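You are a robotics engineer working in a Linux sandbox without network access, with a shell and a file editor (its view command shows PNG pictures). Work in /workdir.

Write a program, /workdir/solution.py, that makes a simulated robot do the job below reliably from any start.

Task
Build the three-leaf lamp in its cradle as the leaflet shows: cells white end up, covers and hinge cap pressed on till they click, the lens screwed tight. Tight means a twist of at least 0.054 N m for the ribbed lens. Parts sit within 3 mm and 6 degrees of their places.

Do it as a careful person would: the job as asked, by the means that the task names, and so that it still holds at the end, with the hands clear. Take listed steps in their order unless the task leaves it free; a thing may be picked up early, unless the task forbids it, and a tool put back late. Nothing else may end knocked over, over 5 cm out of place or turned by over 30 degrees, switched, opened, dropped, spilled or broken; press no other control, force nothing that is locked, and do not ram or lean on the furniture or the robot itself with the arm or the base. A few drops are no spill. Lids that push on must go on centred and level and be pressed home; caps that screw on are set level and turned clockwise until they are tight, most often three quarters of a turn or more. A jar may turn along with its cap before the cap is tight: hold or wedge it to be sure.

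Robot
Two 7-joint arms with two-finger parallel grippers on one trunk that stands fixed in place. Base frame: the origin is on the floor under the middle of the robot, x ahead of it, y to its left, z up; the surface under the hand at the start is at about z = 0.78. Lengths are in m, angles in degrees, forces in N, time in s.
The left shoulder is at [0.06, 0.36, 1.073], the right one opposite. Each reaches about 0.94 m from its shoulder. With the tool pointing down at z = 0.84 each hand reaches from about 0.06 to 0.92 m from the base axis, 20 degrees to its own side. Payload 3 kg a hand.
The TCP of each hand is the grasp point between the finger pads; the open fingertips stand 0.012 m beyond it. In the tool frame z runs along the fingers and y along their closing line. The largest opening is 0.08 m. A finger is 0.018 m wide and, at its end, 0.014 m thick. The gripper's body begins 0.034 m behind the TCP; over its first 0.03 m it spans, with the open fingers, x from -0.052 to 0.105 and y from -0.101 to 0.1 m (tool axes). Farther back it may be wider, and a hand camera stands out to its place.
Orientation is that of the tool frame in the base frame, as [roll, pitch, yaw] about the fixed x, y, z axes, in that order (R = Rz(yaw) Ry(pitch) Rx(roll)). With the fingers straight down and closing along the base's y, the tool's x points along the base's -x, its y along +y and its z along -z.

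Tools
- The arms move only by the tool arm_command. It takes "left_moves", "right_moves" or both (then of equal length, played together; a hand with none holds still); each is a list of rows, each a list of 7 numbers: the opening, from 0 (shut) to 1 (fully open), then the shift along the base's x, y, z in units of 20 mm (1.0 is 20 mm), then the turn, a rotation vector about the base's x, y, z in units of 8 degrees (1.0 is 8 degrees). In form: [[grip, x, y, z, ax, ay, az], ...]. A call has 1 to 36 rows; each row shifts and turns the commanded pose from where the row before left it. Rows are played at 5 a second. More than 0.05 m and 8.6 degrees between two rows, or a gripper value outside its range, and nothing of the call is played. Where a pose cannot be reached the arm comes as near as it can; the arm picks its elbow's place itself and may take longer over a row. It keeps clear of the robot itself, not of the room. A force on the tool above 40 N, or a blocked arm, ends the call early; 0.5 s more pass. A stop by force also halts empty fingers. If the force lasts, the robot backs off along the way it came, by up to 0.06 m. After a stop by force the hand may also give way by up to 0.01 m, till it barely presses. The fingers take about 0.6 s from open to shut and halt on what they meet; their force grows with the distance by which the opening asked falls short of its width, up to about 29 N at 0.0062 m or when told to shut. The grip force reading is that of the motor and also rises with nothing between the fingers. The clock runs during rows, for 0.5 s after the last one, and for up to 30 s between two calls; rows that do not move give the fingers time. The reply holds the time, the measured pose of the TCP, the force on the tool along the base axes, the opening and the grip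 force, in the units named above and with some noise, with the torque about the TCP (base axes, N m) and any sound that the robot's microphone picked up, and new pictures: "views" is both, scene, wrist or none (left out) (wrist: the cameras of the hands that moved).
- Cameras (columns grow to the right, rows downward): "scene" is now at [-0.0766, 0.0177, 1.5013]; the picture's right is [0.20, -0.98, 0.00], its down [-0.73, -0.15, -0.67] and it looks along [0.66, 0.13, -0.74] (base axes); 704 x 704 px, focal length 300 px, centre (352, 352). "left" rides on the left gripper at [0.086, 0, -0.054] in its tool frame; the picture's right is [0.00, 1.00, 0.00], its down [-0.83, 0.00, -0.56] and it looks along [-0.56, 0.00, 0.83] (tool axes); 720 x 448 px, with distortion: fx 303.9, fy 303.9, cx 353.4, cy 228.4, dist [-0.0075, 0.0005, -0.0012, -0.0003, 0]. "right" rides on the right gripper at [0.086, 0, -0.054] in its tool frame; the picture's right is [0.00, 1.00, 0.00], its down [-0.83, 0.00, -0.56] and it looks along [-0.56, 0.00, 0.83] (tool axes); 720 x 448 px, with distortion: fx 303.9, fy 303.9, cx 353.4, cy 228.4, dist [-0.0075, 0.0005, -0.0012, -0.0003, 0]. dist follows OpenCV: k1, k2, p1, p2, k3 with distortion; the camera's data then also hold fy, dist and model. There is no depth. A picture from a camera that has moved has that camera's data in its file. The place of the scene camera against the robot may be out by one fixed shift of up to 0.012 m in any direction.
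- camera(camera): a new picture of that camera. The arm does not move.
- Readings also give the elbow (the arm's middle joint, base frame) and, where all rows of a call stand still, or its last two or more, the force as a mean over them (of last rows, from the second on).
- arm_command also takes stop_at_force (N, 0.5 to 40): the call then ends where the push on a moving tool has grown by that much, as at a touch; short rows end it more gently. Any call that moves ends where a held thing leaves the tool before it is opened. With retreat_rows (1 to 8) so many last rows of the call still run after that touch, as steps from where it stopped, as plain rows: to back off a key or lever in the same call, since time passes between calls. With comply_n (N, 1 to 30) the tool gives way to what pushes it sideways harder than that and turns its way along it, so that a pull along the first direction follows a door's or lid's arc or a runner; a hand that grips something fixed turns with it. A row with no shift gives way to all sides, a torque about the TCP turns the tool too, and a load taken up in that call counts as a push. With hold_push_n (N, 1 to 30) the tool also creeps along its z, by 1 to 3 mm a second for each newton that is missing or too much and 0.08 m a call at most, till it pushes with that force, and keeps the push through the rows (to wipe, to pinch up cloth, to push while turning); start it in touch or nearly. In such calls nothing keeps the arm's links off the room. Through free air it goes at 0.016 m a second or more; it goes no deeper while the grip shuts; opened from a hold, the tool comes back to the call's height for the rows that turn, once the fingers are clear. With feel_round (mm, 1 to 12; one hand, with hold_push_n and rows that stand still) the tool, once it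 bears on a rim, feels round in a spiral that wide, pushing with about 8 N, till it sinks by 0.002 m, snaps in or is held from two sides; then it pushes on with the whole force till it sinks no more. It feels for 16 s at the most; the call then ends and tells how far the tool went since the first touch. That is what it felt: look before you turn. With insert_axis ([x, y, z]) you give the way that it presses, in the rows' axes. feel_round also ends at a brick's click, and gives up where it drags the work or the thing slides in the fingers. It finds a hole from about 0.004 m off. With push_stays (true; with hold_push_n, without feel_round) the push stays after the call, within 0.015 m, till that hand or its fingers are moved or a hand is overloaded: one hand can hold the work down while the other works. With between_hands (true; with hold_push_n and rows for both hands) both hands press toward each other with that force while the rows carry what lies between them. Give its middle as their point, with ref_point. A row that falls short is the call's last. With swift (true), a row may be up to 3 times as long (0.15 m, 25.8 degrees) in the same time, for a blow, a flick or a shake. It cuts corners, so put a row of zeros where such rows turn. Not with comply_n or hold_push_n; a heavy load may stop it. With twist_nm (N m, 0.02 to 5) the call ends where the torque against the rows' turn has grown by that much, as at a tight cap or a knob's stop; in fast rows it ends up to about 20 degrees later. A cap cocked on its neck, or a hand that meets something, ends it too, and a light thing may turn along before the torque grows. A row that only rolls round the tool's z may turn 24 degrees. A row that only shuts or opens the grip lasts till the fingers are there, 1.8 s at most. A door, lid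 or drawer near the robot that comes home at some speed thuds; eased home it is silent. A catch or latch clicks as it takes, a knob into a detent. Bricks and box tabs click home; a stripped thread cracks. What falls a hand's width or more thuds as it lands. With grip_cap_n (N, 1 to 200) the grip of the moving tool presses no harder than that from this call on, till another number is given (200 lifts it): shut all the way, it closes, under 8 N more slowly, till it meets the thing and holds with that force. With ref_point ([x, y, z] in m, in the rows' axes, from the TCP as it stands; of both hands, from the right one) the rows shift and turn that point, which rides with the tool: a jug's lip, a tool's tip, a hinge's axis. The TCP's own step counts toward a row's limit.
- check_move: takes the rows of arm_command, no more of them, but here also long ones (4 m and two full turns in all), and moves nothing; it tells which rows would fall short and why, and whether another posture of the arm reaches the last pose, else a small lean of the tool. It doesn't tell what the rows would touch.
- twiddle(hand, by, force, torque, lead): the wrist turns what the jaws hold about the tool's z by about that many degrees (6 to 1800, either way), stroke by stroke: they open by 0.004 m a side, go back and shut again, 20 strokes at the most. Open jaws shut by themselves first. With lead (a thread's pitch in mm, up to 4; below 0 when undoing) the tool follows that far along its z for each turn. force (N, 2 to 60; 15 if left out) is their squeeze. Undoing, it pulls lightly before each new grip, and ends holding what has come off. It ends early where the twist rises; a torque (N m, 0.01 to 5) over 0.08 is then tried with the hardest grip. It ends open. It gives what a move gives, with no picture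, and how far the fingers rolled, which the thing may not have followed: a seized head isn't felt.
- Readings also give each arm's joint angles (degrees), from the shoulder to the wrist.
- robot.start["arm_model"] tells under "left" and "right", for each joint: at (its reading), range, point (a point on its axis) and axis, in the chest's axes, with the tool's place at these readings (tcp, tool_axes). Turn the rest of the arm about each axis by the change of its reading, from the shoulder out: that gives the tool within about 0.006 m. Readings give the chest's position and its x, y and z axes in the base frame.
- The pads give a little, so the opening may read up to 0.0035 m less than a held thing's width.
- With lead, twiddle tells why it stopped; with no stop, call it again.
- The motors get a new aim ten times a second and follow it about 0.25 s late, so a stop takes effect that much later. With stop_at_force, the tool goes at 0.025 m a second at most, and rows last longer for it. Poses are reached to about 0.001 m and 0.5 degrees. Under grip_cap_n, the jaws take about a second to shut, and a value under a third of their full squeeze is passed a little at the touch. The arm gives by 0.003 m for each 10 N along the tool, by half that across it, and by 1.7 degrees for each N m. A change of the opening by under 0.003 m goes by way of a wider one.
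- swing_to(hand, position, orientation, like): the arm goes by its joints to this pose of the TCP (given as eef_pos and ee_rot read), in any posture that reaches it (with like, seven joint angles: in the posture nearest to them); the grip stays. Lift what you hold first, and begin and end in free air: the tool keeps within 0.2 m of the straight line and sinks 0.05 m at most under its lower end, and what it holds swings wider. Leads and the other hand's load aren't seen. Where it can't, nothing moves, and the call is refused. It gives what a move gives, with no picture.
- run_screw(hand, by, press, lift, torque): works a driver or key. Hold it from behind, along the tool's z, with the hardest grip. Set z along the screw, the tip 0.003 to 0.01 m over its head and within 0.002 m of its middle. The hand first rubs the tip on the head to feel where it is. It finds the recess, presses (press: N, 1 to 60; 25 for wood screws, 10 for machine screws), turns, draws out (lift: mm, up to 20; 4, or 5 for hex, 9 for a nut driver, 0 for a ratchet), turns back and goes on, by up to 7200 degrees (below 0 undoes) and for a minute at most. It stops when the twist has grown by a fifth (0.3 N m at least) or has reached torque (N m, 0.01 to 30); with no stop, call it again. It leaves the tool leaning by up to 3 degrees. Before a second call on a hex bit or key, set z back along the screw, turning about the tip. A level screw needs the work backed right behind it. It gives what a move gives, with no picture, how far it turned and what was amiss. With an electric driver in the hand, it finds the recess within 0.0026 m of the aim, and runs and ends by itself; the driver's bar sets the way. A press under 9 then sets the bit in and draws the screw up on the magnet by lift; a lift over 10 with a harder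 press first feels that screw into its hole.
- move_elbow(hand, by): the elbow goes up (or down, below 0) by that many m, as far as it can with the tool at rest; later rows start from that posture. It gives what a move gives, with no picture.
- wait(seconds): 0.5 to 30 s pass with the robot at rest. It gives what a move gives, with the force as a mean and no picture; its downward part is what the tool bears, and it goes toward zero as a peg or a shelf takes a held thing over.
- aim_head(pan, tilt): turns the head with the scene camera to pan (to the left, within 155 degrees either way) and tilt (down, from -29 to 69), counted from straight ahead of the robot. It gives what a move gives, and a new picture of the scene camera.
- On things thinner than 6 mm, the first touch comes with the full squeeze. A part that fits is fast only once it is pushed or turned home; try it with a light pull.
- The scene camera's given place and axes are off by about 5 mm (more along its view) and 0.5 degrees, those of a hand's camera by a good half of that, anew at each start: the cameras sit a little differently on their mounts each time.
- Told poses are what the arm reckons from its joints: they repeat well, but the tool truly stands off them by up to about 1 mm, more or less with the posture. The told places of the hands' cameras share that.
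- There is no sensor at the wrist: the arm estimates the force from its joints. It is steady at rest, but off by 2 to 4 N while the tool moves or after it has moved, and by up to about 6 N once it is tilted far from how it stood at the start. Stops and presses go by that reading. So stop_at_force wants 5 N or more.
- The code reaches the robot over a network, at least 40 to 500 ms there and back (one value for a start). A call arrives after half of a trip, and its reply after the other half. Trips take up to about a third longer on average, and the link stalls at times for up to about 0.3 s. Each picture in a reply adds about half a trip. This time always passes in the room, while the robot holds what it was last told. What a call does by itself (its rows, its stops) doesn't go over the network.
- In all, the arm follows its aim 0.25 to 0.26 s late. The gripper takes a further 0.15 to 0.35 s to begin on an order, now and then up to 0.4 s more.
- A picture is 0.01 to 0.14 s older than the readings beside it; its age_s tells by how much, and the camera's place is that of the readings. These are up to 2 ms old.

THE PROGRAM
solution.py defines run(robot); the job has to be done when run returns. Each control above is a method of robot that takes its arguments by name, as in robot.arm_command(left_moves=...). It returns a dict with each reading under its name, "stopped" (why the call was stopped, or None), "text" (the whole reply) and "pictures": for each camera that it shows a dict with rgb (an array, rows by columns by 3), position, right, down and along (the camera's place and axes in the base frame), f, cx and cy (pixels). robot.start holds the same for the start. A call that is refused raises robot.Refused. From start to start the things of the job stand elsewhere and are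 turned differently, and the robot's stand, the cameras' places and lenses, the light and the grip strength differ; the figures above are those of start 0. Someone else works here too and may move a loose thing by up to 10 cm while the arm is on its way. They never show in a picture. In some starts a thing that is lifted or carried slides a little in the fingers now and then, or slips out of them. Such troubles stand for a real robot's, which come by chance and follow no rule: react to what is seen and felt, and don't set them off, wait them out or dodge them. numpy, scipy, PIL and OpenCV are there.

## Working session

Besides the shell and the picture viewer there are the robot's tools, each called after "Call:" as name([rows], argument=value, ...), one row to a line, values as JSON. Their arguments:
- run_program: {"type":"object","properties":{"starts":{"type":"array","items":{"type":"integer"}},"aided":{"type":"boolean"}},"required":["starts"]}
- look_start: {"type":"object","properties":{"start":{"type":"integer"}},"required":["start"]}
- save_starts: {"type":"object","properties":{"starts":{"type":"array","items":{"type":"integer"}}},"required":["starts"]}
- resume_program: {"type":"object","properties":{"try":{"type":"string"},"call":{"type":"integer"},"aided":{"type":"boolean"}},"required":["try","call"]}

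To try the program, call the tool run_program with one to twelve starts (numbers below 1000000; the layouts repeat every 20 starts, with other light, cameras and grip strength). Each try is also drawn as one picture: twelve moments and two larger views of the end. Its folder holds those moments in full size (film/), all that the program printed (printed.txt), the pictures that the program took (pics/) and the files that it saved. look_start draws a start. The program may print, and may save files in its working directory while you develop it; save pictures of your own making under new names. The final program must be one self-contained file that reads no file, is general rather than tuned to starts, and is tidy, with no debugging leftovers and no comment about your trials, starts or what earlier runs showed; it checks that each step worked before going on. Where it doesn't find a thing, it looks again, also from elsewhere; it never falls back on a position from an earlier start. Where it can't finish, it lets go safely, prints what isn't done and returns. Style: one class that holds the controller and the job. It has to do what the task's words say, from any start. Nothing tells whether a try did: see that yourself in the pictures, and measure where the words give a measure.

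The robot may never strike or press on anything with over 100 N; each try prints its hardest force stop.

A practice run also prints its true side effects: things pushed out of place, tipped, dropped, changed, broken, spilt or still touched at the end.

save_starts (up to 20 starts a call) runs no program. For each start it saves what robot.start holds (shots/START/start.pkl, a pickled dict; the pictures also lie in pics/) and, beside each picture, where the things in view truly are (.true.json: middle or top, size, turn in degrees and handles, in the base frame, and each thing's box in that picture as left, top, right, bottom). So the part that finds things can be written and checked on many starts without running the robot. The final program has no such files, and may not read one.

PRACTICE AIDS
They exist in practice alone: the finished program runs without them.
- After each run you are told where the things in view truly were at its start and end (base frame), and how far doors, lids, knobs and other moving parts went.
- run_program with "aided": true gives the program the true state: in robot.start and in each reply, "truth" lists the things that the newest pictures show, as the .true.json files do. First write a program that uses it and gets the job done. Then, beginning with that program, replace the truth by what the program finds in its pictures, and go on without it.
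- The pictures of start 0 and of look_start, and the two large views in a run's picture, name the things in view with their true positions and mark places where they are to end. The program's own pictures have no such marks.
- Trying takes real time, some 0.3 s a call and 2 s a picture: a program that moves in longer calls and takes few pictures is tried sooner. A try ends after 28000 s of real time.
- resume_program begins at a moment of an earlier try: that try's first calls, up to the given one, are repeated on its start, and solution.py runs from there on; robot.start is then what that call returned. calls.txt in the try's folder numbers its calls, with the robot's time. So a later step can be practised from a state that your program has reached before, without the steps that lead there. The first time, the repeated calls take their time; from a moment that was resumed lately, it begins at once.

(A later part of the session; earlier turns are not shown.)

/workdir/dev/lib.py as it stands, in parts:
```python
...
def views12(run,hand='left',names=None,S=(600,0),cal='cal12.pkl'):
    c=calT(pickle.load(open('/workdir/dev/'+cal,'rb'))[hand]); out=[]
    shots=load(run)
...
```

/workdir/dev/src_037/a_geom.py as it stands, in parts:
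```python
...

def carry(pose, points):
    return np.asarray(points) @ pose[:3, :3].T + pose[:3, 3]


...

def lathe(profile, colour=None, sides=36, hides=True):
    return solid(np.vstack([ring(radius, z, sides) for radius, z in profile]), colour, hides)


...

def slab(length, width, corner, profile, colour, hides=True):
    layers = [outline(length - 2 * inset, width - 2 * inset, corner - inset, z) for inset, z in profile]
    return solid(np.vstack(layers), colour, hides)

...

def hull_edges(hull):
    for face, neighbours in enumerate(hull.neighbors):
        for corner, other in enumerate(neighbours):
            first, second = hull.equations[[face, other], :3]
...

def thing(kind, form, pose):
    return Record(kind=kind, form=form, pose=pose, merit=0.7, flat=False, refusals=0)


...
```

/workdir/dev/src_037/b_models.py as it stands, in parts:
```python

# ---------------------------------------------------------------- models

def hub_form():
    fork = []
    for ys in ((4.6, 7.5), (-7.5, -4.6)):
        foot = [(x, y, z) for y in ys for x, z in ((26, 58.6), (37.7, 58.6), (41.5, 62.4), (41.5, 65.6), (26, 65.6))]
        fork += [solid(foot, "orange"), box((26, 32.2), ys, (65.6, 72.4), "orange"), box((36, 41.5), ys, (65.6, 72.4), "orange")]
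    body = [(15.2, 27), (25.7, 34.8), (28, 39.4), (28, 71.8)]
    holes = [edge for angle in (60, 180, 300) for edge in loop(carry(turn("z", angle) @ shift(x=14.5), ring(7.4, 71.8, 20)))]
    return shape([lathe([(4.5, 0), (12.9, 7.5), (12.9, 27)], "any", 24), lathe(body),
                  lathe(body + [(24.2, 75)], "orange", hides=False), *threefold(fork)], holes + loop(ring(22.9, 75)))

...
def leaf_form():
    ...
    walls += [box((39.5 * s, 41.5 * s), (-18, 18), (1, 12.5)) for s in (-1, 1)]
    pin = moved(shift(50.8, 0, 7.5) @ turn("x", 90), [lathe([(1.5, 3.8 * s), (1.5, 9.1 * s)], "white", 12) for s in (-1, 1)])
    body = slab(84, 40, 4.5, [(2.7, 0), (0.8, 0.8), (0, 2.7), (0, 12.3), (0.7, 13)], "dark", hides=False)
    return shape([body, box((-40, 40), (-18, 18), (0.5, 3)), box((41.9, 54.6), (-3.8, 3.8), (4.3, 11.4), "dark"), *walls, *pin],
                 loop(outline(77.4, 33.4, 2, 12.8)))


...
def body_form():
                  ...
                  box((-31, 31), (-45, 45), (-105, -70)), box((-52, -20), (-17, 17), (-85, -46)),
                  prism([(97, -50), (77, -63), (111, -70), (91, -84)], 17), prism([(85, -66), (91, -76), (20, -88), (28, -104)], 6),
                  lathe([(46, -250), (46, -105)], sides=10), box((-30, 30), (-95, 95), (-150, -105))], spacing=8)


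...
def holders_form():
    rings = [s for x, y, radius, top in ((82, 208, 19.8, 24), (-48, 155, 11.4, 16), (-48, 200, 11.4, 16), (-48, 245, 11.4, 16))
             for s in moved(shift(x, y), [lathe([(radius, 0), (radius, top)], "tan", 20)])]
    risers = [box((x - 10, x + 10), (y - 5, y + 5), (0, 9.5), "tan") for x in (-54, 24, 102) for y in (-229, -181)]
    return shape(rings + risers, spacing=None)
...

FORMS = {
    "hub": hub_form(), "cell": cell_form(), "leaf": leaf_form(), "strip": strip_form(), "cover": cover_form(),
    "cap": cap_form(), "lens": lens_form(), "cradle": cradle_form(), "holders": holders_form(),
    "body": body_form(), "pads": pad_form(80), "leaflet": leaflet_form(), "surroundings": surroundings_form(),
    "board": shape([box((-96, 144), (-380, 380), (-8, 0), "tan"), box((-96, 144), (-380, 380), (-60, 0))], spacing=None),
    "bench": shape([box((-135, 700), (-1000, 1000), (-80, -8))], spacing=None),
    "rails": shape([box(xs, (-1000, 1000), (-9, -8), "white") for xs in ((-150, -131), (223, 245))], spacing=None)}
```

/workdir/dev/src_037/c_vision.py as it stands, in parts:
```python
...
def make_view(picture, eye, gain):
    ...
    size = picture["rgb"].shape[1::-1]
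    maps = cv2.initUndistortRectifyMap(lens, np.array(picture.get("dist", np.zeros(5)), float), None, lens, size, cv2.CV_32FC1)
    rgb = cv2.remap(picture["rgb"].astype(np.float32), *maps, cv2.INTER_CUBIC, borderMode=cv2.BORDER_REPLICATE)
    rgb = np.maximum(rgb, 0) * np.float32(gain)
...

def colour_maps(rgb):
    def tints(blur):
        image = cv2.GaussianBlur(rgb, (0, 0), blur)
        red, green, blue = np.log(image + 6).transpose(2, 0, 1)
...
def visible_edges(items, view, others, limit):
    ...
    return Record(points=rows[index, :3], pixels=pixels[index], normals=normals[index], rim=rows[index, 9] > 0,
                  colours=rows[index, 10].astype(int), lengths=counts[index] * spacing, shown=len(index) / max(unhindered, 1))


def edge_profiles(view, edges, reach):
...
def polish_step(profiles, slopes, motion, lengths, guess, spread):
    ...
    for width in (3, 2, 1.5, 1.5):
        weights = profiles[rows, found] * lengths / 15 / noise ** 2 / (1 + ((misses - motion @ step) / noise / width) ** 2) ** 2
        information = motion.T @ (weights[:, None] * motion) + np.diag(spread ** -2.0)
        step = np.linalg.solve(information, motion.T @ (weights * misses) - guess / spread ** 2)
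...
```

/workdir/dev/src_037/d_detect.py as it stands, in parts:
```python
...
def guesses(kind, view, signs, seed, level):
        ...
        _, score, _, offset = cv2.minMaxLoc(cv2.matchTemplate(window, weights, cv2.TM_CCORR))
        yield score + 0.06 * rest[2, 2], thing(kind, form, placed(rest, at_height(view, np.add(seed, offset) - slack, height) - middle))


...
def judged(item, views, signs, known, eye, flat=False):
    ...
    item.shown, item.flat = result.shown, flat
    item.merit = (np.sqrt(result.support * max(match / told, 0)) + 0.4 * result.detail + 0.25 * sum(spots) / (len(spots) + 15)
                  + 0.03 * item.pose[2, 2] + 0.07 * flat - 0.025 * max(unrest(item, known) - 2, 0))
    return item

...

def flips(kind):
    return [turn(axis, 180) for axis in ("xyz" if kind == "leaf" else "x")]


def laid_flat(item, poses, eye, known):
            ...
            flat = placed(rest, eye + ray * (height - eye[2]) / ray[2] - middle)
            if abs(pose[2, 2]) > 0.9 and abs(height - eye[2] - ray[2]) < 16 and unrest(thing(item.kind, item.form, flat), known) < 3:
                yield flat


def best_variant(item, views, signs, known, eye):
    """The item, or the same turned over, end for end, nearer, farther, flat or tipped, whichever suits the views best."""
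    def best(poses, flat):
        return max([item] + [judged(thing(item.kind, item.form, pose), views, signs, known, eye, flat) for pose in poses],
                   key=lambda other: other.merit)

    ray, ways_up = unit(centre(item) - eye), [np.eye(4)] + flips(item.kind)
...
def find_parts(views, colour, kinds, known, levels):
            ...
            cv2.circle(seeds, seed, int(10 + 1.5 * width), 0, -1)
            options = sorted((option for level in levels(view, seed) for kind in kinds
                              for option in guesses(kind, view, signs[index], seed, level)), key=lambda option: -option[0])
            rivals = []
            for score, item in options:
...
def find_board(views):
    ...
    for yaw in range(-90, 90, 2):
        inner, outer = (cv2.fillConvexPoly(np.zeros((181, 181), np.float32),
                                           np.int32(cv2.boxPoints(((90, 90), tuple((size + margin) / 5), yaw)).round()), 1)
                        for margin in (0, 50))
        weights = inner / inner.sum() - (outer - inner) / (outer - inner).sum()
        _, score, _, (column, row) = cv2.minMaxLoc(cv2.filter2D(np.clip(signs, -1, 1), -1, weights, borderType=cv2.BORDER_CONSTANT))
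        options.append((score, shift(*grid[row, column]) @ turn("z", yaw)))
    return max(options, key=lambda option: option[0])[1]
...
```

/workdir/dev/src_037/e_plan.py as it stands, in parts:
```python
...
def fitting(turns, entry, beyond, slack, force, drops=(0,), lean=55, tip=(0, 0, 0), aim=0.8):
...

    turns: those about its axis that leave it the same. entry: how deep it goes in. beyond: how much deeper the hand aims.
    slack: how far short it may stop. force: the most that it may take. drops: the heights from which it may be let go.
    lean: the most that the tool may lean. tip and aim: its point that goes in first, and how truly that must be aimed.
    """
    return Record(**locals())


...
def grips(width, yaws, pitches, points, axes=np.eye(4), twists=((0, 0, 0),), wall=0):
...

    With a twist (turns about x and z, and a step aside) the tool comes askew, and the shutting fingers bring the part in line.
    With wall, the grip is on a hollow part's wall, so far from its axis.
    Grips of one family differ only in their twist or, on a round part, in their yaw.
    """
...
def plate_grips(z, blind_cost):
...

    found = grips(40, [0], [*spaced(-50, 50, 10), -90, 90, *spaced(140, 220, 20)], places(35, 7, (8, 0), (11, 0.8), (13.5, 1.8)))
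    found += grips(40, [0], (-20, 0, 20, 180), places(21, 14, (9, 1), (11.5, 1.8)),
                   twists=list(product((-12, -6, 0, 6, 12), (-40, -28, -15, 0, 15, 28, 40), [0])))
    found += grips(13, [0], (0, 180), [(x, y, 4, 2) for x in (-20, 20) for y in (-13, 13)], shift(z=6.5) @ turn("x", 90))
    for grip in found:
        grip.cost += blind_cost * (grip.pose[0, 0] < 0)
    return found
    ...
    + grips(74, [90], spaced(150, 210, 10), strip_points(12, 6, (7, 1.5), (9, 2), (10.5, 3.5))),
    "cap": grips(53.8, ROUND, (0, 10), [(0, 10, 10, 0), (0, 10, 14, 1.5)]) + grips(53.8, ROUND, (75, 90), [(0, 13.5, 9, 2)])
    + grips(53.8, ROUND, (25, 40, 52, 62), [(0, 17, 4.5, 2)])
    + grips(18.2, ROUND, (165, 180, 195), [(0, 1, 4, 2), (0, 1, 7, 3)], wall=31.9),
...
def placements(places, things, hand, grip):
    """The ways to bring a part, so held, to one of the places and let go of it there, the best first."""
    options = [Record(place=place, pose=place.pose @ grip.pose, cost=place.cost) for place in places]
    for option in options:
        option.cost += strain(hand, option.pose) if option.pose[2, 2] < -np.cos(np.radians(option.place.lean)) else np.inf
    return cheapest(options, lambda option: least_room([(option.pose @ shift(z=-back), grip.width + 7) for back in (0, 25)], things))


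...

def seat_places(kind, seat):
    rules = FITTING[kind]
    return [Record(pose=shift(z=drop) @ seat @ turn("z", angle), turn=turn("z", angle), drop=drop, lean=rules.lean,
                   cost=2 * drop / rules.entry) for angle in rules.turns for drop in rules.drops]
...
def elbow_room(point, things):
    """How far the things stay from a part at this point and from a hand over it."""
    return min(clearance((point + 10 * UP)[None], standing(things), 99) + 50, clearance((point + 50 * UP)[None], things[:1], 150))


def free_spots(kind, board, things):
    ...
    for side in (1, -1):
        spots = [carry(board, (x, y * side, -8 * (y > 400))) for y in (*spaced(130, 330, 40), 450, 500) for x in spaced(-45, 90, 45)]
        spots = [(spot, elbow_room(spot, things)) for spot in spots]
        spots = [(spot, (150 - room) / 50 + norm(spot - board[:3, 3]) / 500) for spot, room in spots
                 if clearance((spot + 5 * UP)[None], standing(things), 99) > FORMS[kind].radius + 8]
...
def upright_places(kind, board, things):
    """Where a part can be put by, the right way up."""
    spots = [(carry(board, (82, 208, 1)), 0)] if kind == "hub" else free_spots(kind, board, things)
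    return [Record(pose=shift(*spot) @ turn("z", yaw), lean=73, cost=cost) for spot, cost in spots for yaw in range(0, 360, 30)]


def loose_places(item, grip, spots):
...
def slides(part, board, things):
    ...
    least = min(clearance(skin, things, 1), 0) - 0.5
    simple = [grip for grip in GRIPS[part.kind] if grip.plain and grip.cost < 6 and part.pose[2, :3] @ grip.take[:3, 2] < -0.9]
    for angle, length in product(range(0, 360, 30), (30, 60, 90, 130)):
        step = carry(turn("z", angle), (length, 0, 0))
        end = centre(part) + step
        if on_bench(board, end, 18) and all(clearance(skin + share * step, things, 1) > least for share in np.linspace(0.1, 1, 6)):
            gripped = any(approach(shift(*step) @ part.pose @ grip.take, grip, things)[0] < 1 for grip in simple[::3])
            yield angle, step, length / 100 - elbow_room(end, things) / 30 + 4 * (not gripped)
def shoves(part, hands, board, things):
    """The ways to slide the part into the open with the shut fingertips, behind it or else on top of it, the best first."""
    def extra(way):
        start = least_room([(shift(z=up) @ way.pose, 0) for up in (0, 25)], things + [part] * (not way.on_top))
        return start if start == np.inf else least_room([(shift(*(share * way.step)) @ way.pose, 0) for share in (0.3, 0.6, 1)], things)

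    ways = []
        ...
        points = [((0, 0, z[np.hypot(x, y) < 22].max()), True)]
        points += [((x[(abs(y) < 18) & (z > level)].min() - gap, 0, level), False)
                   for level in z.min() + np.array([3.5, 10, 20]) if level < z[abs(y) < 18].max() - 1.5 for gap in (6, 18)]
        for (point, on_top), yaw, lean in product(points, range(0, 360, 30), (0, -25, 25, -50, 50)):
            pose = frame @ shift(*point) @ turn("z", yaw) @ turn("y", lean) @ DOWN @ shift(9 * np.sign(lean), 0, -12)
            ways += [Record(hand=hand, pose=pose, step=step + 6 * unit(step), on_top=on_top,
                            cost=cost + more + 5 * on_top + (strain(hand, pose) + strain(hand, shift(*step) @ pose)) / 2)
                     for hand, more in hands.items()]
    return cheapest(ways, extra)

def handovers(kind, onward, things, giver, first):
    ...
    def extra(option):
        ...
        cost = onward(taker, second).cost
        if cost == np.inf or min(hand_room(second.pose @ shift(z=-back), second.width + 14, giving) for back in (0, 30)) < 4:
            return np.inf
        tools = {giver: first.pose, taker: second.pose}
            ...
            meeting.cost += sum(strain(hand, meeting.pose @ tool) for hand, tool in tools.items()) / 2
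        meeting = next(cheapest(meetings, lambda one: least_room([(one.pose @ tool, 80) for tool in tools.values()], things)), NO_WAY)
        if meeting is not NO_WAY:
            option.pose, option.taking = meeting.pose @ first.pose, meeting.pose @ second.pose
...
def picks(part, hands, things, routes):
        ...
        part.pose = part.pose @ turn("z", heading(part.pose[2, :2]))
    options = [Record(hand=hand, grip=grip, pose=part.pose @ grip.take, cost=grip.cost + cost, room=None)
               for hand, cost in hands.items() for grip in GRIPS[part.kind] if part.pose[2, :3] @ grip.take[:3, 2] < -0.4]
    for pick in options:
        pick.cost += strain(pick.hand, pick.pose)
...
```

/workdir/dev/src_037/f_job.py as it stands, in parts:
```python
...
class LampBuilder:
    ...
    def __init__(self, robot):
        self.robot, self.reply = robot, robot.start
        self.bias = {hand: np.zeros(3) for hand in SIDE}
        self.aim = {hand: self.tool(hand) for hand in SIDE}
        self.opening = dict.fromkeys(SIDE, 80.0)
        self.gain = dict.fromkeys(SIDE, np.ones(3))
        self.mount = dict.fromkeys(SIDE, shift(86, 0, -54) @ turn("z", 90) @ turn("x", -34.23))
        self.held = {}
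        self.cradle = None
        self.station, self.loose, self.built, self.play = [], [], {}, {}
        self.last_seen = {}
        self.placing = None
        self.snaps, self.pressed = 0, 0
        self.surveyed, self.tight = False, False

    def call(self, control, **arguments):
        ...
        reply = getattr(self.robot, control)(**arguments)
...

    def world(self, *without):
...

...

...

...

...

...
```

```bash
cd /workdir; cat > dev/tidy1.py <<'E'
import sys; sys.path.insert(0,'/workdir/dev')
from ed import Ed
with Ed('src/a_geom.py') as e:
    e.rep('''def carry(pose, points):
''','''def carry(pose, points):
    """Points given in the frame of the pose, as seen from outside it."""
''')
    e.rep('''def thing(kind, form, pose):
''','''def thing(kind, form, pose):
    """Something in the room. merit tells how well pictures bore it out, refusals how often no grip was found."""
''')
    e.rep('''def lathe(profile, colour=None, sides=36, hides=True):
''','''def lathe(profile, colour=None, sides=36, hides=True):
    """A round solid from pairs of radius and height."""
''')
    e.rep('''def slab(length, width, corner, profile, colour, hides=True):
''','''def slab(length, width, corner, profile, colour, hides=True):
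    """A plate with round corners from pairs of inset and height."""
''')
    e.rep('''def hull_edges(hull):
''','''def hull_edges(hull):
    """Each edge of a hull as its two ends and the normals of its two faces."""
''')
with Ed('src/b_models.py') as e:
    e.rep('''        fork += [solid(foot, "orange"), box((26, 32.2), ys, (65.6, 72.4), "orange"), box((36, 41.5), ys, (65.6, 72.4), "orange")]
''','''        fork += [solid(foot, "orange"), *(box(xs, ys, (65.6, 72.4), "orange") for xs in ((26, 32.2), (36, 41.5)))]
''')
    e.rep('''    holes = [edge for angle in (60, 180, 300) for edge in loop(carry(turn("z", angle) @ shift(x=14.5), ring(7.4, 71.8, 20)))]
''','''    holes = [edge for angle in (60, 180, 300)
             for edge in loop(carry(turn("z", angle) @ shift(x=14.5), ring(7.4, 71.8, 20)))]
''')
    e.rep('''    pin = moved(shift(50.8, 0, 7.5) @ turn("x", 90), [lathe([(1.5, 3.8 * s), (1.5, 9.1 * s)], "white", 12) for s in (-1, 1)])
''','''    pin = moved(shift(50.8, 0, 7.5) @ turn("x", 90),
                [lathe([(1.5, 3.8 * s), (1.5, 9.1 * s)], "white", 12) for s in (-1, 1)])
    lug = box((41.9, 54.6), (-3.8, 3.8), (4.3, 11.4), "dark")
''')
    e.rep('''    return shape([body, box((-40, 40), (-18, 18), (0.5, 3)), box((41.9, 54.6), (-3.8, 3.8), (4.3, 11.4), "dark"), *walls, *pin],
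                 loop(outline(77.4, 33.4, 2, 12.8)))
''','''    return shape([body, box((-40, 40), (-18, 18), (0.5, 3)), lug, *walls, *pin], loop(outline(77.4, 33.4, 2, 12.8)))
''')
    e.rep('''                  prism([(97, -50), (77, -63), (111, -70), (91, -84)], 17), prism([(85, -66), (91, -76), (20, -88), (28, -104)], 6),
''','''                  prism([(97, -50), (77, -63), (111, -70), (91, -84)], 17),
                  prism([(85, -66), (91, -76), (20, -88), (28, -104)], 6),
''')
    e.rep('''    rings = [s for x, y, radius, top in ((82, 208, 19.8, 24), (-48, 155, 11.4, 16), (-48, 200, 11.4, 16), (-48, 245, 11.4, 16))
             for s in moved(shift(x, y), [lathe([(radius, 0), (radius, top)], "tan", 20)])]
''','''    """The rings and risers on the board that the hub, the cells and the strips come in."""
    sizes = [(*HUB_RING, 19.8, 24), (-48, 155, 11.4, 16), (-48, 200, 11.4, 16), (-48, 245, 11.4, 16)]
    rings = [s for x, y, radius, top in sizes
             for s in moved(shift(x, y), [lathe([(radius, 0), (radius, top)], "tan", 20)])]
''')
    e.rep('''# ---------------------------------------------------------------- models

''','''# ---------------------------------------------------------------- models

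HUB_RING = (82, 208)


''')
    e.rep('''    "board": shape([box((-96, 144), (-380, 380), (-8, 0), "tan"), box((-96, 144), (-380, 380), (-60, 0))], spacing=None),
''','''    "board": shape([box((-96, 144), (-380, 380), (-8, 0), "tan"), box((-96, 144), (-380, 380), (-60, 0))],
                   spacing=None),
''')
    e.rep('''FORMS = {
''','''# The cradle's frame serves for all that is fixed: the board, its holders, the bench with its rails, the surroundings.
FORMS = {
''')
with Ed('src/c_vision.py') as e:
    e.rep('''    maps = cv2.initUndistortRectifyMap(lens, np.array(picture.get("dist", np.zeros(5)), float), None, lens, size, cv2.CV_32FC1)
''','''    distortion = np.array(picture.get("dist", np.zeros(5)), float)
    maps = cv2.initUndistortRectifyMap(lens, distortion, None, lens, size, cv2.CV_32FC1)
''')
    e.rep('''                  colours=rows[index, 10].astype(int), lengths=counts[index] * spacing, shown=len(index) / max(unhindered, 1))
''','''                  colours=rows[index, 10].astype(int), lengths=counts[index] * spacing,
                  shown=len(index) / max(unhindered, 1))
''')
    e.rep('''        weights = profiles[rows, found] * lengths / 15 / noise ** 2 / (1 + ((misses - motion @ step) / noise / width) ** 2) ** 2
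''','''        outlying = 1 + ((misses - motion @ step) / noise / width) ** 2
        weights = profiles[rows, found] * lengths / 15 / noise ** 2 / outlying ** 2
''')
    e.rep('''def colour_maps(rgb):
''','''def colour_maps(rgb):
    """For each of the COLOURS, how much each pixel has it, from 0 to 1."""
''')
with Ed('src/d_detect.py') as e:
    e.rep('''        yield score + 0.06 * rest[2, 2], thing(kind, form, placed(rest, at_height(view, np.add(seed, offset) - slack, height) - middle))
''','''        point = at_height(view, np.add(seed, offset) - slack, height)
        yield score + 0.06 * rest[2, 2], thing(kind, form, placed(rest, point - middle))
''')
    e.rep('''    item.merit = (np.sqrt(result.support * max(match / told, 0)) + 0.4 * result.detail + 0.25 * sum(spots) / (len(spots) + 15)
                  + 0.03 * item.pose[2, 2] + 0.07 * flat - 0.025 * max(unrest(item, known) - 2, 0))
''','''    looks = np.sqrt(result.support * max(match / told, 0)) + 0.4 * result.detail + 0.25 * sum(spots) / (len(spots) + 15)
    item.merit = looks + 0.03 * item.pose[2, 2] + 0.07 * flat - 0.025 * max(unrest(item, known) - 2, 0)
''')
    e.rep('''            if abs(pose[2, 2]) > 0.9 and abs(height - eye[2] - ray[2]) < 16 and unrest(thing(item.kind, item.form, flat), known) < 3:
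                yield flat
''','''            alike = abs(pose[2, 2]) > 0.9 and abs(height - eye[2] - ray[2]) < 16
            if alike and unrest(thing(item.kind, item.form, flat), known) < 3:
                yield flat
''')
    e.rep('''    """The item, or the same turned over, end for end, nearer, farther, flat or tipped, whichever suits the views best."""
''','''    """The item, or the same turned over, end for end, nearer, farther, flat or tipped: what suits the views best."""
''')
    e.rep('''        return max([item] + [judged(thing(item.kind, item.form, pose), views, signs, known, eye, flat) for pose in poses],
                   key=lambda other: other.merit)
''','''        others = [judged(thing(item.kind, item.form, pose), views, signs, known, eye, flat) for pose in poses]
        return max([item] + others, key=lambda other: other.merit)
''')
    e.rep('''            options = sorted((option for level in levels(view, seed) for kind in kinds
                              for option in guesses(kind, view, signs[index], seed, level)), key=lambda option: -option[0])
''','''            options = [option for level in levels(view, seed) for kind in kinds
                       for option in guesses(kind, view, signs[index], seed, level)]
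            options.sort(key=lambda option: -option[0])
''')
    e.rep('''        inner, outer = (cv2.fillConvexPoly(np.zeros((181, 181), np.float32),
                                           np.int32(cv2.boxPoints(((90, 90), tuple((size + margin) / 5), yaw)).round()), 1)
                        for margin in (0, 50))
''','''        frames = [np.int32(cv2.boxPoints(((90, 90), tuple((size + margin) / 5), yaw)).round()) for margin in (0, 50)]
        inner, outer = (cv2.fillConvexPoly(np.zeros((181, 181), np.float32), frame, 1) for frame in frames)
''')
    e.rep('''        _, score, _, (column, row) = cv2.minMaxLoc(cv2.filter2D(np.clip(signs, -1, 1), -1, weights, borderType=cv2.BORDER_CONSTANT))
''','''        scores = cv2.filter2D(np.clip(signs, -1, 1), -1, weights, borderType=cv2.BORDER_CONSTANT)
        _, score, _, (column, row) = cv2.minMaxLoc(scores)
''')
    e.rep('''def flips(kind):
''','''def flips(kind):
    """The half turns that a part's outline does not tell apart."""
''')
with Ed('src/e_plan.py') as e:
    e.between('''    turns: those about its axis''','''    return Record(**locals())''','''    turns: those about its axis that leave it the same. entry: how deep it goes in.
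    beyond: how much deeper the hand aims. slack: how far short it may stop. force: the most that it may take.
    drops: the heights from which it may be let go. lean: the most that the tool may lean.
    tip and aim: its point that goes in first, and how truly that must be aimed.
    """
''')
    e.rep('''    return Record(**locals())
''','''    return Record(turns=turns, entry=entry, beyond=beyond, slack=slack, force=force, drops=drops, lean=lean,
                  tip=tip, aim=aim)
''')
    e.rep('''    With a twist (turns about x and z, and a step aside) the tool comes askew, and the shutting fingers bring the part in line.
    With wall, the grip is on a hollow part's wall, so far from its axis.
''','''    With a twist (turns about x and z, and a step aside) the tool comes askew, and the shutting fingers bring the
    part in line. With wall, the grip is on a hollow part's wall, so far from its axis.
''')
    e.rep('''    found = grips(40, [0], [*spaced(-50, 50, 10), -90, 90, *spaced(140, 220, 20)], places(35, 7, (8, 0), (11, 0.8), (13.5, 1.8)))
''','''    found = grips(40, [0], [*spaced(-50, 50, 10), -90, 90, *spaced(140, 220, 20)],
                  places(35, 7, (8, 0), (11, 0.8), (13.5, 1.8)))
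''')
    e.rep('''    found += grips(13, [0], (0, 180), [(x, y, 4, 2) for x in (-20, 20) for y in (-13, 13)], shift(z=6.5) @ turn("x", 90))
''','''    found += grips(13, [0], (0, 180), [(x, y, 4, 2) for x in (-20, 20) for y in (-13, 13)],
                   axes=shift(z=6.5) @ turn("x", 90))
''')
    e.rep('''    "cap": grips(53.8, ROUND, (0, 10), [(0, 10, 10, 0), (0, 10, 14, 1.5)]) + grips(53.8, ROUND, (75, 90), [(0, 13.5, 9, 2)])
    + grips''','''    "cap": grips(53.8, ROUND, (0, 10), [(0, 10, 10, 0), (0, 10, 14, 1.5)])
    + grips(53.8, ROUND, (75, 90), [(0, 13.5, 9, 2)]) + grips''')
    e.rep('''    options = [Record(place=place, pose=place.pose @ grip.pose, cost=place.cost) for place in places]
    for option in options:
        option.cost += strain(hand, option.pose) if option.pose[2, 2] < -np.cos(np.radians(option.place.lean)) else np.inf
    return cheapest(options, lambda option: least_room([(option.pose @ shift(z=-back), grip.width + 7) for back in (0, 25)], things))
''','''    def room(option):
        return least_room([(option.pose @ shift(z=-back), grip.width + 7) for back in (0, 25)], things)

    options = [Record(place=place, pose=place.pose @ grip.pose, cost=place.cost) for place in places]
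    for option in options:
        upright = option.pose[2, 2] < -np.cos(np.radians(option.place.lean))
        option.cost += strain(hand, option.pose) if upright else np.inf
    return cheapest(options, room)
''')
    e.rep('''def seat_places(kind, seat):
''','''def seat_places(kind, seat):
    """Where a part can be let go so that it ends in its seat."""
''')
    e.rep('''    return min(clearance((point + 10 * UP)[None], standing(things), 99) + 50, clearance((point + 50 * UP)[None], things[:1], 150))
''','''    beside = clearance((point + 10 * UP)[None], standing(things), 99)
    return min(beside + 50, clearance((point + 50 * UP)[None], things[:1], 150))
''')
    e.rep('''    """How far the things stay from a part at this point and from a hand over it."""''','''    """How far the things stay from a part at this point, and the first of them (the cradle) from a hand over it."""''')
    e.rep('''        spots = [carry(board, (x, y * side, -8 * (y > 400))) for y in (*spaced(130, 330, 40), 450, 500) for x in spaced(-45, 90, 45)]
''','''        spots = [carry(board, (x, y * side, -8 * (y > 400)))
                 for y in (*spaced(130, 330, 40), 450, 500) for x in spaced(-45, 90, 45)]
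''')
    e.rep('''carry(board, (82, 208, 1))''','''carry(board, (*HUB_RING, 1))''')
    e.rep('''    return [Record(pose=shift(*spot) @ turn("z", yaw), lean=73, cost=cost) for spot, cost in spots for yaw in range(0, 360, 30)]
''','''    return [Record(pose=shift(*spot) @ turn("z", yaw), lean=73, cost=cost)
            for spot, cost in spots for yaw in range(0, 360, 30)]
''')
    e.rep('''    simple = [grip for grip in GRIPS[part.kind] if grip.plain and grip.cost < 6 and part.pose[2, :3] @ grip.take[:3, 2] < -0.9]
''','''    simple = [grip for grip in GRIPS[part.kind]
              if grip.plain and grip.cost < 6 and part.pose[2, :3] @ grip.take[:3, 2] < -0.9]
''')
    e.rep('''        if on_bench(board, end, 18) and all(clearance(skin + share * step, things, 1) > least for share in np.linspace(0.1, 1, 6)):
''','''        way = (skin + share * step for share in np.linspace(0.1, 1, 6))
        if on_bench(board, end, 18) and all(clearance(points, things, 1) > least for points in way):
''')
    e.rep('''    """The ways to slide the part into the open with the shut fingertips, behind it or else on top of it, the best first."""
''','''    """The ways to slide the part into the open with the shut fingertips, behind it or on top of it, the best first."""
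''')
    e.rep('''        start = least_room([(shift(z=up) @ way.pose, 0) for up in (0, 25)], things + [part] * (not way.on_top))
        return start if start == np.inf else least_room([(shift(*(share * way.step)) @ way.pose, 0) for share in (0.3, 0.6, 1)], things)
''','''        if least_room([(shift(z=up) @ way.pose, 0) for up in (0, 25)], things + [part] * (not way.on_top)) == np.inf:
            return np.inf
        return least_room([(shift(*(share * way.step)) @ way.pose, 0) for share in (0.3, 0.6, 1)], things)
''')
    e.rep('''        points += [((x[(abs(y) < 18) & (z > level)].min() - gap, 0, level), False)
                   for level in z.min() + np.array([3.5, 10, 20]) if level < z[abs(y) < 18].max() - 1.5 for gap in (6, 18)]
''','''        levels = [level for level in z.min() + np.array([3.5, 10, 20]) if level < z[abs(y) < 18].max() - 1.5]
        points += [((x[(abs(y) < 18) & (z > level)].min() - gap, 0, level), False)
                   for level in levels for gap in (6, 18)]
''')
    e.rep('''            ways += [Record(hand=hand, pose=pose, step=step + 6 * unit(step), on_top=on_top,
                            cost=cost + more + 5 * on_top + (strain(hand, pose) + strain(hand, shift(*step) @ pose)) / 2)
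                     for hand, more in hands.items()]
''','''            for hand, more in hands.items():
                effort = (strain(hand, pose) + strain(hand, shift(*step) @ pose)) / 2
                ways.append(Record(hand=hand, pose=pose, step=step + 6 * unit(step), on_top=on_top,
                                   cost=cost + more + 5 * on_top + effort))
''')
    e.rep('''        if cost == np.inf or min(hand_room(second.pose @ shift(z=-back), second.width + 14, giving) for back in (0, 30)) < 4:
''','''        rooms = (hand_room(second.pose @ shift(z=-back), second.width + 14, giving) for back in (0, 30))
        if cost == np.inf or min(rooms) < 4:
''')
    e.rep('''        meeting = next(cheapest(meetings, lambda one: least_room([(one.pose @ tool, 80) for tool in tools.values()], things)), NO_WAY)
''','''        ranked = cheapest(meetings, lambda one: least_room([(one.pose @ tool, 80) for tool in tools.values()], things))
        meeting = next(ranked, NO_WAY)
''')
    e.rep('''    options = [Record(hand=hand, grip=grip, pose=part.pose @ grip.take, cost=grip.cost + cost, room=None)
               for hand, cost in hands.items() for grip in GRIPS[part.kind] if part.pose[2, :3] @ grip.take[:3, 2] < -0.4]
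''','''    from_above = [grip for grip in GRIPS[part.kind] if part.pose[2, :3] @ grip.take[:3, 2] < -0.4]
    options = [Record(hand=hand, grip=grip, pose=part.pose @ grip.take, cost=grip.cost + cost, room=None)
               for hand, cost in hands.items() for grip in from_above]
''')
E
python dev/tidy1.py; awk 'length>120{print FILENAME":"FNR": "length}' src/[a-e]*.py
```

```text
(no output)
```

```bash
cd /workdir; cat > dev/tidy2.py <<'E'
import sys; sys.path.insert(0,'/workdir/dev')
from ed import Ed
with Ed('src/f_job.py') as e:
    e.between('''        self.robot, self.reply = robot, robot.start''','''    def call(self''','''        self.robot, self.reply = robot, robot.start
        self.mishaps = (Setback, robot.Refused, ValueError, cv2.error)
        # For each hand: how far it truly stands off its readings, its commanded pose and its commanded opening.
        self.bias = {hand: np.zeros(3) for hand in SIDE}
        self.aim = {hand: self.tool(hand) for hand in SIDE}
        self.opening = dict.fromkeys(SIDE, 80.0)
        # For each hand's camera: its white balance and its pose in the tool frame.
        self.gain = dict.fromkeys(SIDE, np.ones(3))
        self.mount = dict.fromkeys(SIDE, shift(86, 0, -54) @ turn("z", 90) @ turn("x", -34.23))
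        # The fixed things; the parts that lie about, are in a hand, are being placed or are built in.
        self.cradle, self.station = None, []
        self.loose, self.held, self.placing, self.built = [], {}, None, {}
        self.play, self.last_seen = {}, {}
        self.snaps, self.pressed = 0, 0
        self.surveyed, self.tight = False, False

''')
    e.rep('''    def world(self, *without):
        return [item for item in [*self.station, *self.built.values(), *self.loose] if all(item is not one for one in without)]

    def in_hand(self, hand, tool):
''','''    def world(self, *without):
        """All known things but these and those in the hands."""
        things = [*self.station, *self.built.values(), *self.loose]
        return [item for item in things if all(item is not one for one in without)]

    def in_hand(self, hand, tool):
        """What the hand holds, as it would be with the tool at that pose."""
''')
    e.rep('''    def check_hold(self, hand):
''','''    def check_hold(self, hand):
        """Notices a part that has left the fingers."""
''')
    e.rep('''            loads = (carry(item.pose, item.form.skin) for item in self.in_hand(hand, pose))
            return min(hand_room(pose, opening, things, 20), *(clearance(load, things, 20) for load in loads), 20) > 17
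''','''            rooms = [clearance(carry(item.pose, item.form.skin), things, 20) for item in self.in_hand(hand, pose)]
            return min([hand_room(pose, opening, things, 20)] + rooms) > 17
''')
    e.rep('''        view.fingers = hand_things(tool, self.width(hand))[:1] + hand_things(self.tool(OTHER[hand]), self.width(OTHER[hand]))
''','''        other = hand_things(self.tool(OTHER[hand]), self.width(OTHER[hand]))
        view.fingers = hand_things(tool, self.width(hand))[:1] + other
''')
    e.rep('''            rivals = [fit([thing(kind, FORMS[kind], board @ turn("z", yaw) @ shift(x=-24)) for kind in ("cradle", "board")],
                          views, [], (8, 8, 4, 0.2, 0.2, 1.5)) for yaw in (0, 180)]
''','''            poses = [board @ turn("z", yaw) @ shift(x=-24) for yaw in (0, 180)]
            rivals = [fit([thing(kind, FORMS[kind], pose) for kind in ("cradle", "board")],
                          views, [], (8, 8, 4, 0.2, 0.2, 1.5)) for pose in poses]
''')
    e.rep('''        self.station = [thing(kind, FORMS[kind], pose) for kind in ("cradle", "board", "holders", "bench", "rails", "surroundings")]
''','''        kinds = ("cradle", "board", "holders", "bench", "rails", "surroundings")
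        self.station = [thing(kind, FORMS[kind], pose) for kind in kinds]
''')
    e.rep('''        tilts = [rotvec(inv(view.tool) @ inv(fit([self.cradle], [view], [], (2, 2, 2, 0.5, 0.5, 0.5)).motion) @ view.tool)
                 for view in views[2:5]]
''','''        motions = [(view.tool, fit([self.cradle], [view], [], (2, 2, 2, 0.5, 0.5, 0.5)).motion) for view in views[2:5]]
        tilts = [rotvec(inv(tool) @ inv(motion) @ tool) for tool, motion in motions]
''')
    e.rep('''        hand, views = self.nearest_hand(point), []
        for side in (1, -1):
            pose = shift(*point[:2], max(point[2] + 125, 930)) @ turn("z", yaw) @ shift(-35, 45 * side * SIDE[hand]) @ DOWN
''','''        hand, views = self.nearest_hand(point), []
        above = shift(*point[:2], max(point[2] + 125, 930)) @ turn("z", yaw)
        for side in (1, -1):
            pose = above @ shift(-35, 45 * side * SIDE[hand]) @ DOWN
''')
    e.rep('''        """A loose part of that kind, just seen from near by, with the views that show it."""
''','''        """A loose part of that kind, just seen from near by, with the views that show it. Searches the bench for it."""
        def promise(item):
            return item.merit - 0.3 * item.refusals + (norm(item.pose[:3, 3] - seat[:3, 3]) < 50)

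''')
    e.rep('''                part = max(parts, key=lambda item: item.merit - 0.3 * item.refusals + (norm(item.pose[:3, 3] - seat[:3, 3]) < 50))
''','''                part = max(parts, key=promise)
''')
    e.rep('''                near = [item for item in self.loose if item.kind == kind and norm(centre(item) - point) < 30 and item.merit > 0.55]
''','''                near = [item for item in self.loose
                        if item.kind == kind and norm(centre(item) - point) < 30 and item.merit > 0.55]
''')
    e.between('''            self.aim[hand], view.eye, view.tool = (shift''','''    def arrange(self):''','''            self.aim[hand] = shift(*correction) @ self.aim[hand]
            view.eye, view.tool = shift(*correction) @ view.eye, shift(*correction) @ view.tool
        for kind, index in self.built:
            if kind in PLAY:
                self.follow_play(kind, index, view, others)
        self.arrange()
        return view

    def follow_play(self, kind, index, view, others):
        """Notes how the hub or a leaf sits within its play, if the view shows that plainly."""
        key, base, rules = (kind, index), self.built[kind, index], PLAY[kind]
        play, self.play[key] = self.play.get(key, np.eye(4)), np.eye(4)
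        self.arrange()
        group = [base] + [self.built[rider, index] for rider in rules.riders if (rider, index) in self.built]
        result = fit(group, [view], self.world(*group) + others, rules.spread, base.pose, carry(base.pose, rules.pivot))
        fresh = inv(base.pose) @ result.items[0].pose
        plain = result.shown > 0.45 or (result.length > 220 and norm(rotvec(inv(play) @ fresh)) > 1.3)
        self.play[key] = fresh if plain and result.support > 0.35 else play

''')
    e.rep('''    def arrange(self):
''','''    def arrange(self):
        """Brings the poses of the built-in parts up to date, each from the one that it sits on."""
''')
    e.rep('''        base, z = {"strip": (("leaf", index), 3), "cover": (("leaf", index), 9), "cap": (("hub", 0), 73), "lens": (("cap", 0), 23.5)}[kind]
        return self.built[base].pose @ shift(z=z)
''','''        base, z = {"strip": ("leaf", 3), "cover": ("leaf", 9), "cap": ("hub", 73), "lens": ("cap", 23.5)}[kind]
        return self.built[base, index].pose @ shift(z=z)
''')
    e.rep('''        """Straight to the seat, by way of the other hand, by way of a free spot for a new grip, or just out into the open."""
        things, board = self.world(part), self.cradle.pose
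''','''        """Straight to the seat, by way of the other hand, by way of a free spot for a new grip, or just to the open."""
        def over(hand, grip):
            return next(handovers(part.kind, seating, things, hand, grip), NO_WAY)

        def any_way_up(hand, grip):
            return best_placement(loose_places(part, grip, spots), things, hand, grip)

        things, board = self.world(part), self.cradle.pose
''')
    e.between('''        return [("direct", seating),''','''    def plan(self''','''        return [("direct", seating), ("over", by_family(over)),
                ("aside", by_family(partial(best_placement, upright, things))), ("aside", by_family(any_way_up))]

''')
    e.rep('''        starts = ((seat, (0.7, 0.7, 0.4, 0.7, 0.7, 1.2)), (left_at, (2, 2, 3, 4, 4, 3)), (shift(z=5) @ seat, (2, 2, 4, 8, 8, 4)))
        result = best_fit([fit([thing(kind, FORMS[kind], pose)], views, self.world(), spread) for pose, spread in starts])
''','''        rivals = ((seat, (0.7, 0.7, 0.4, 0.7, 0.7, 1.2)), (left_at, (2, 2, 3, 4, 4, 3)),
                  (shift(z=5) @ seat, (2, 2, 4, 8, 8, 4)))
        result = best_fit([fit([thing(kind, FORMS[kind], pose)], views, self.world(), spread)
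                           for pose, spread in rivals])
''')
    e.rep('''        """Turns the lens by up to that angle, or till the twist has risen to the torque. Gives how far the fingers went."""
        self.reply = self.call("twiddle", hand=hand, by=angle, force=6, torque=torque, lead=LENS_PITCH * int(np.sign(angle)))
''','''        """Turns the lens by up to that angle, or till the twist has risen to the torque. Gives how far that was."""
        lead = LENS_PITCH if angle > 0 else -LENS_PITCH
        self.reply = self.call("twiddle", hand=hand, by=angle, force=6, torque=torque, lead=lead)
''')
    e.rep('''        """Turns the lens till it takes the full twist and goes no further. Gives how far that was, or None if it never did."""
''','''        """Turns the lens till it takes the full twist and goes no further. Gives how far, or None if it never did."""
''')
    e.rep('''        steps += [(f"{key[0]} {key[1] + 1} of {COUNT[key[0]]}", partial(self.install, key)) for key in PARTS if key not in self.built]
''','''        steps += [(f"{kind} {index + 1} of {COUNT[kind]}", partial(self.install, (kind, index)))
                  for kind, index in PARTS if (kind, index) not in self.built]
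''')
    e.rep('''        except (Setback, self.robot.Refused) as setback:
            print("setback:", setback)
        for _ in range(3):
            with suppress(Setback, self.robot.Refused):
''','''        except self.mishaps as mishap:
            print("setback:", mishap)
        for _ in range(3):
            with suppress(*self.mishaps):
''')
    e.rep('''    def still_to_do(self):
''','''    def stand_clear(self, hand):
        """Lowers what the hand may still hold till it bears on something, lets go of it, and parks the hand."""
        if hand in self.held:
            self.move(hand, placed(self.aim[hand], (*self.aim[hand][:2, 3], self.cradle.pose[2, 3])), force=6)
            self.let_go(hand)
        self.park(hand)

    def still_to_do(self):
''')
    e.between('''    def build(self):''','''        print("not done''','''    def build(self):
        """Does the steps in their order, each in eight tries at the most, and leaves the hands clear."""
        tries = Counter()
        while steps := self.still_to_do():
            name, step = steps[0]
            tries[name] += 1
            if tries[name] > 8:
                break
            self.attempt(step)
        for hand in SIDE:
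            for _ in range(3):
                if self.attempt(partial(self.stand_clear, hand)):
                    break
''')
E
python dev/tidy2.py; awk 'length>120{print FILENAME":"FNR": "length": "$0}' src/*.py; ./mk.sh final; python - <<'E'
import importlib.util,glob,numpy as np
def load(files,name):
    import types; m=types.ModuleType(name); exec(''.join(open(f).read() for f in sorted(files)),m.__dict__); return m
a=load(glob.glob('/workdir/dev/src_037/*.py'),'a'); b=load(glob.glob('/workdir/src/*.py'),'b')
for k in a.FORMS:
    print(k,all(np.array_equal(getattr(a.FORMS[k],f),getattr(b.FORMS[k],f)) for f in('corners','planes','points','skin')),end='; ')
for k in a.GRIPS: print(k,len(a.GRIPS[k]),all(np.array_equal(x.take,y.take) and x.cost==y.cost for x,y in zip(a.GRIPS[k],b.GRIPS[k])),end='; ')
E
```

```text
1907 solution.py
hub True; cell True; leaf True; strip True; cover True; cap True; lens True; cradle True; holders True; body True; pads True; leaflet True; surroundings True; board True; bench True; rails True; hub 3066 True; cell 8112 True; leaf 3444 True; cover 3444 True; strip 424 True; cap 768 True; lens 1248 True; 
```

```bash
cd /workdir; ./mk.sh dev 12 '' 'stage="cap lens cover leaf hub",tight=8,seed=5'
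```

```text
2057 solution.py
```

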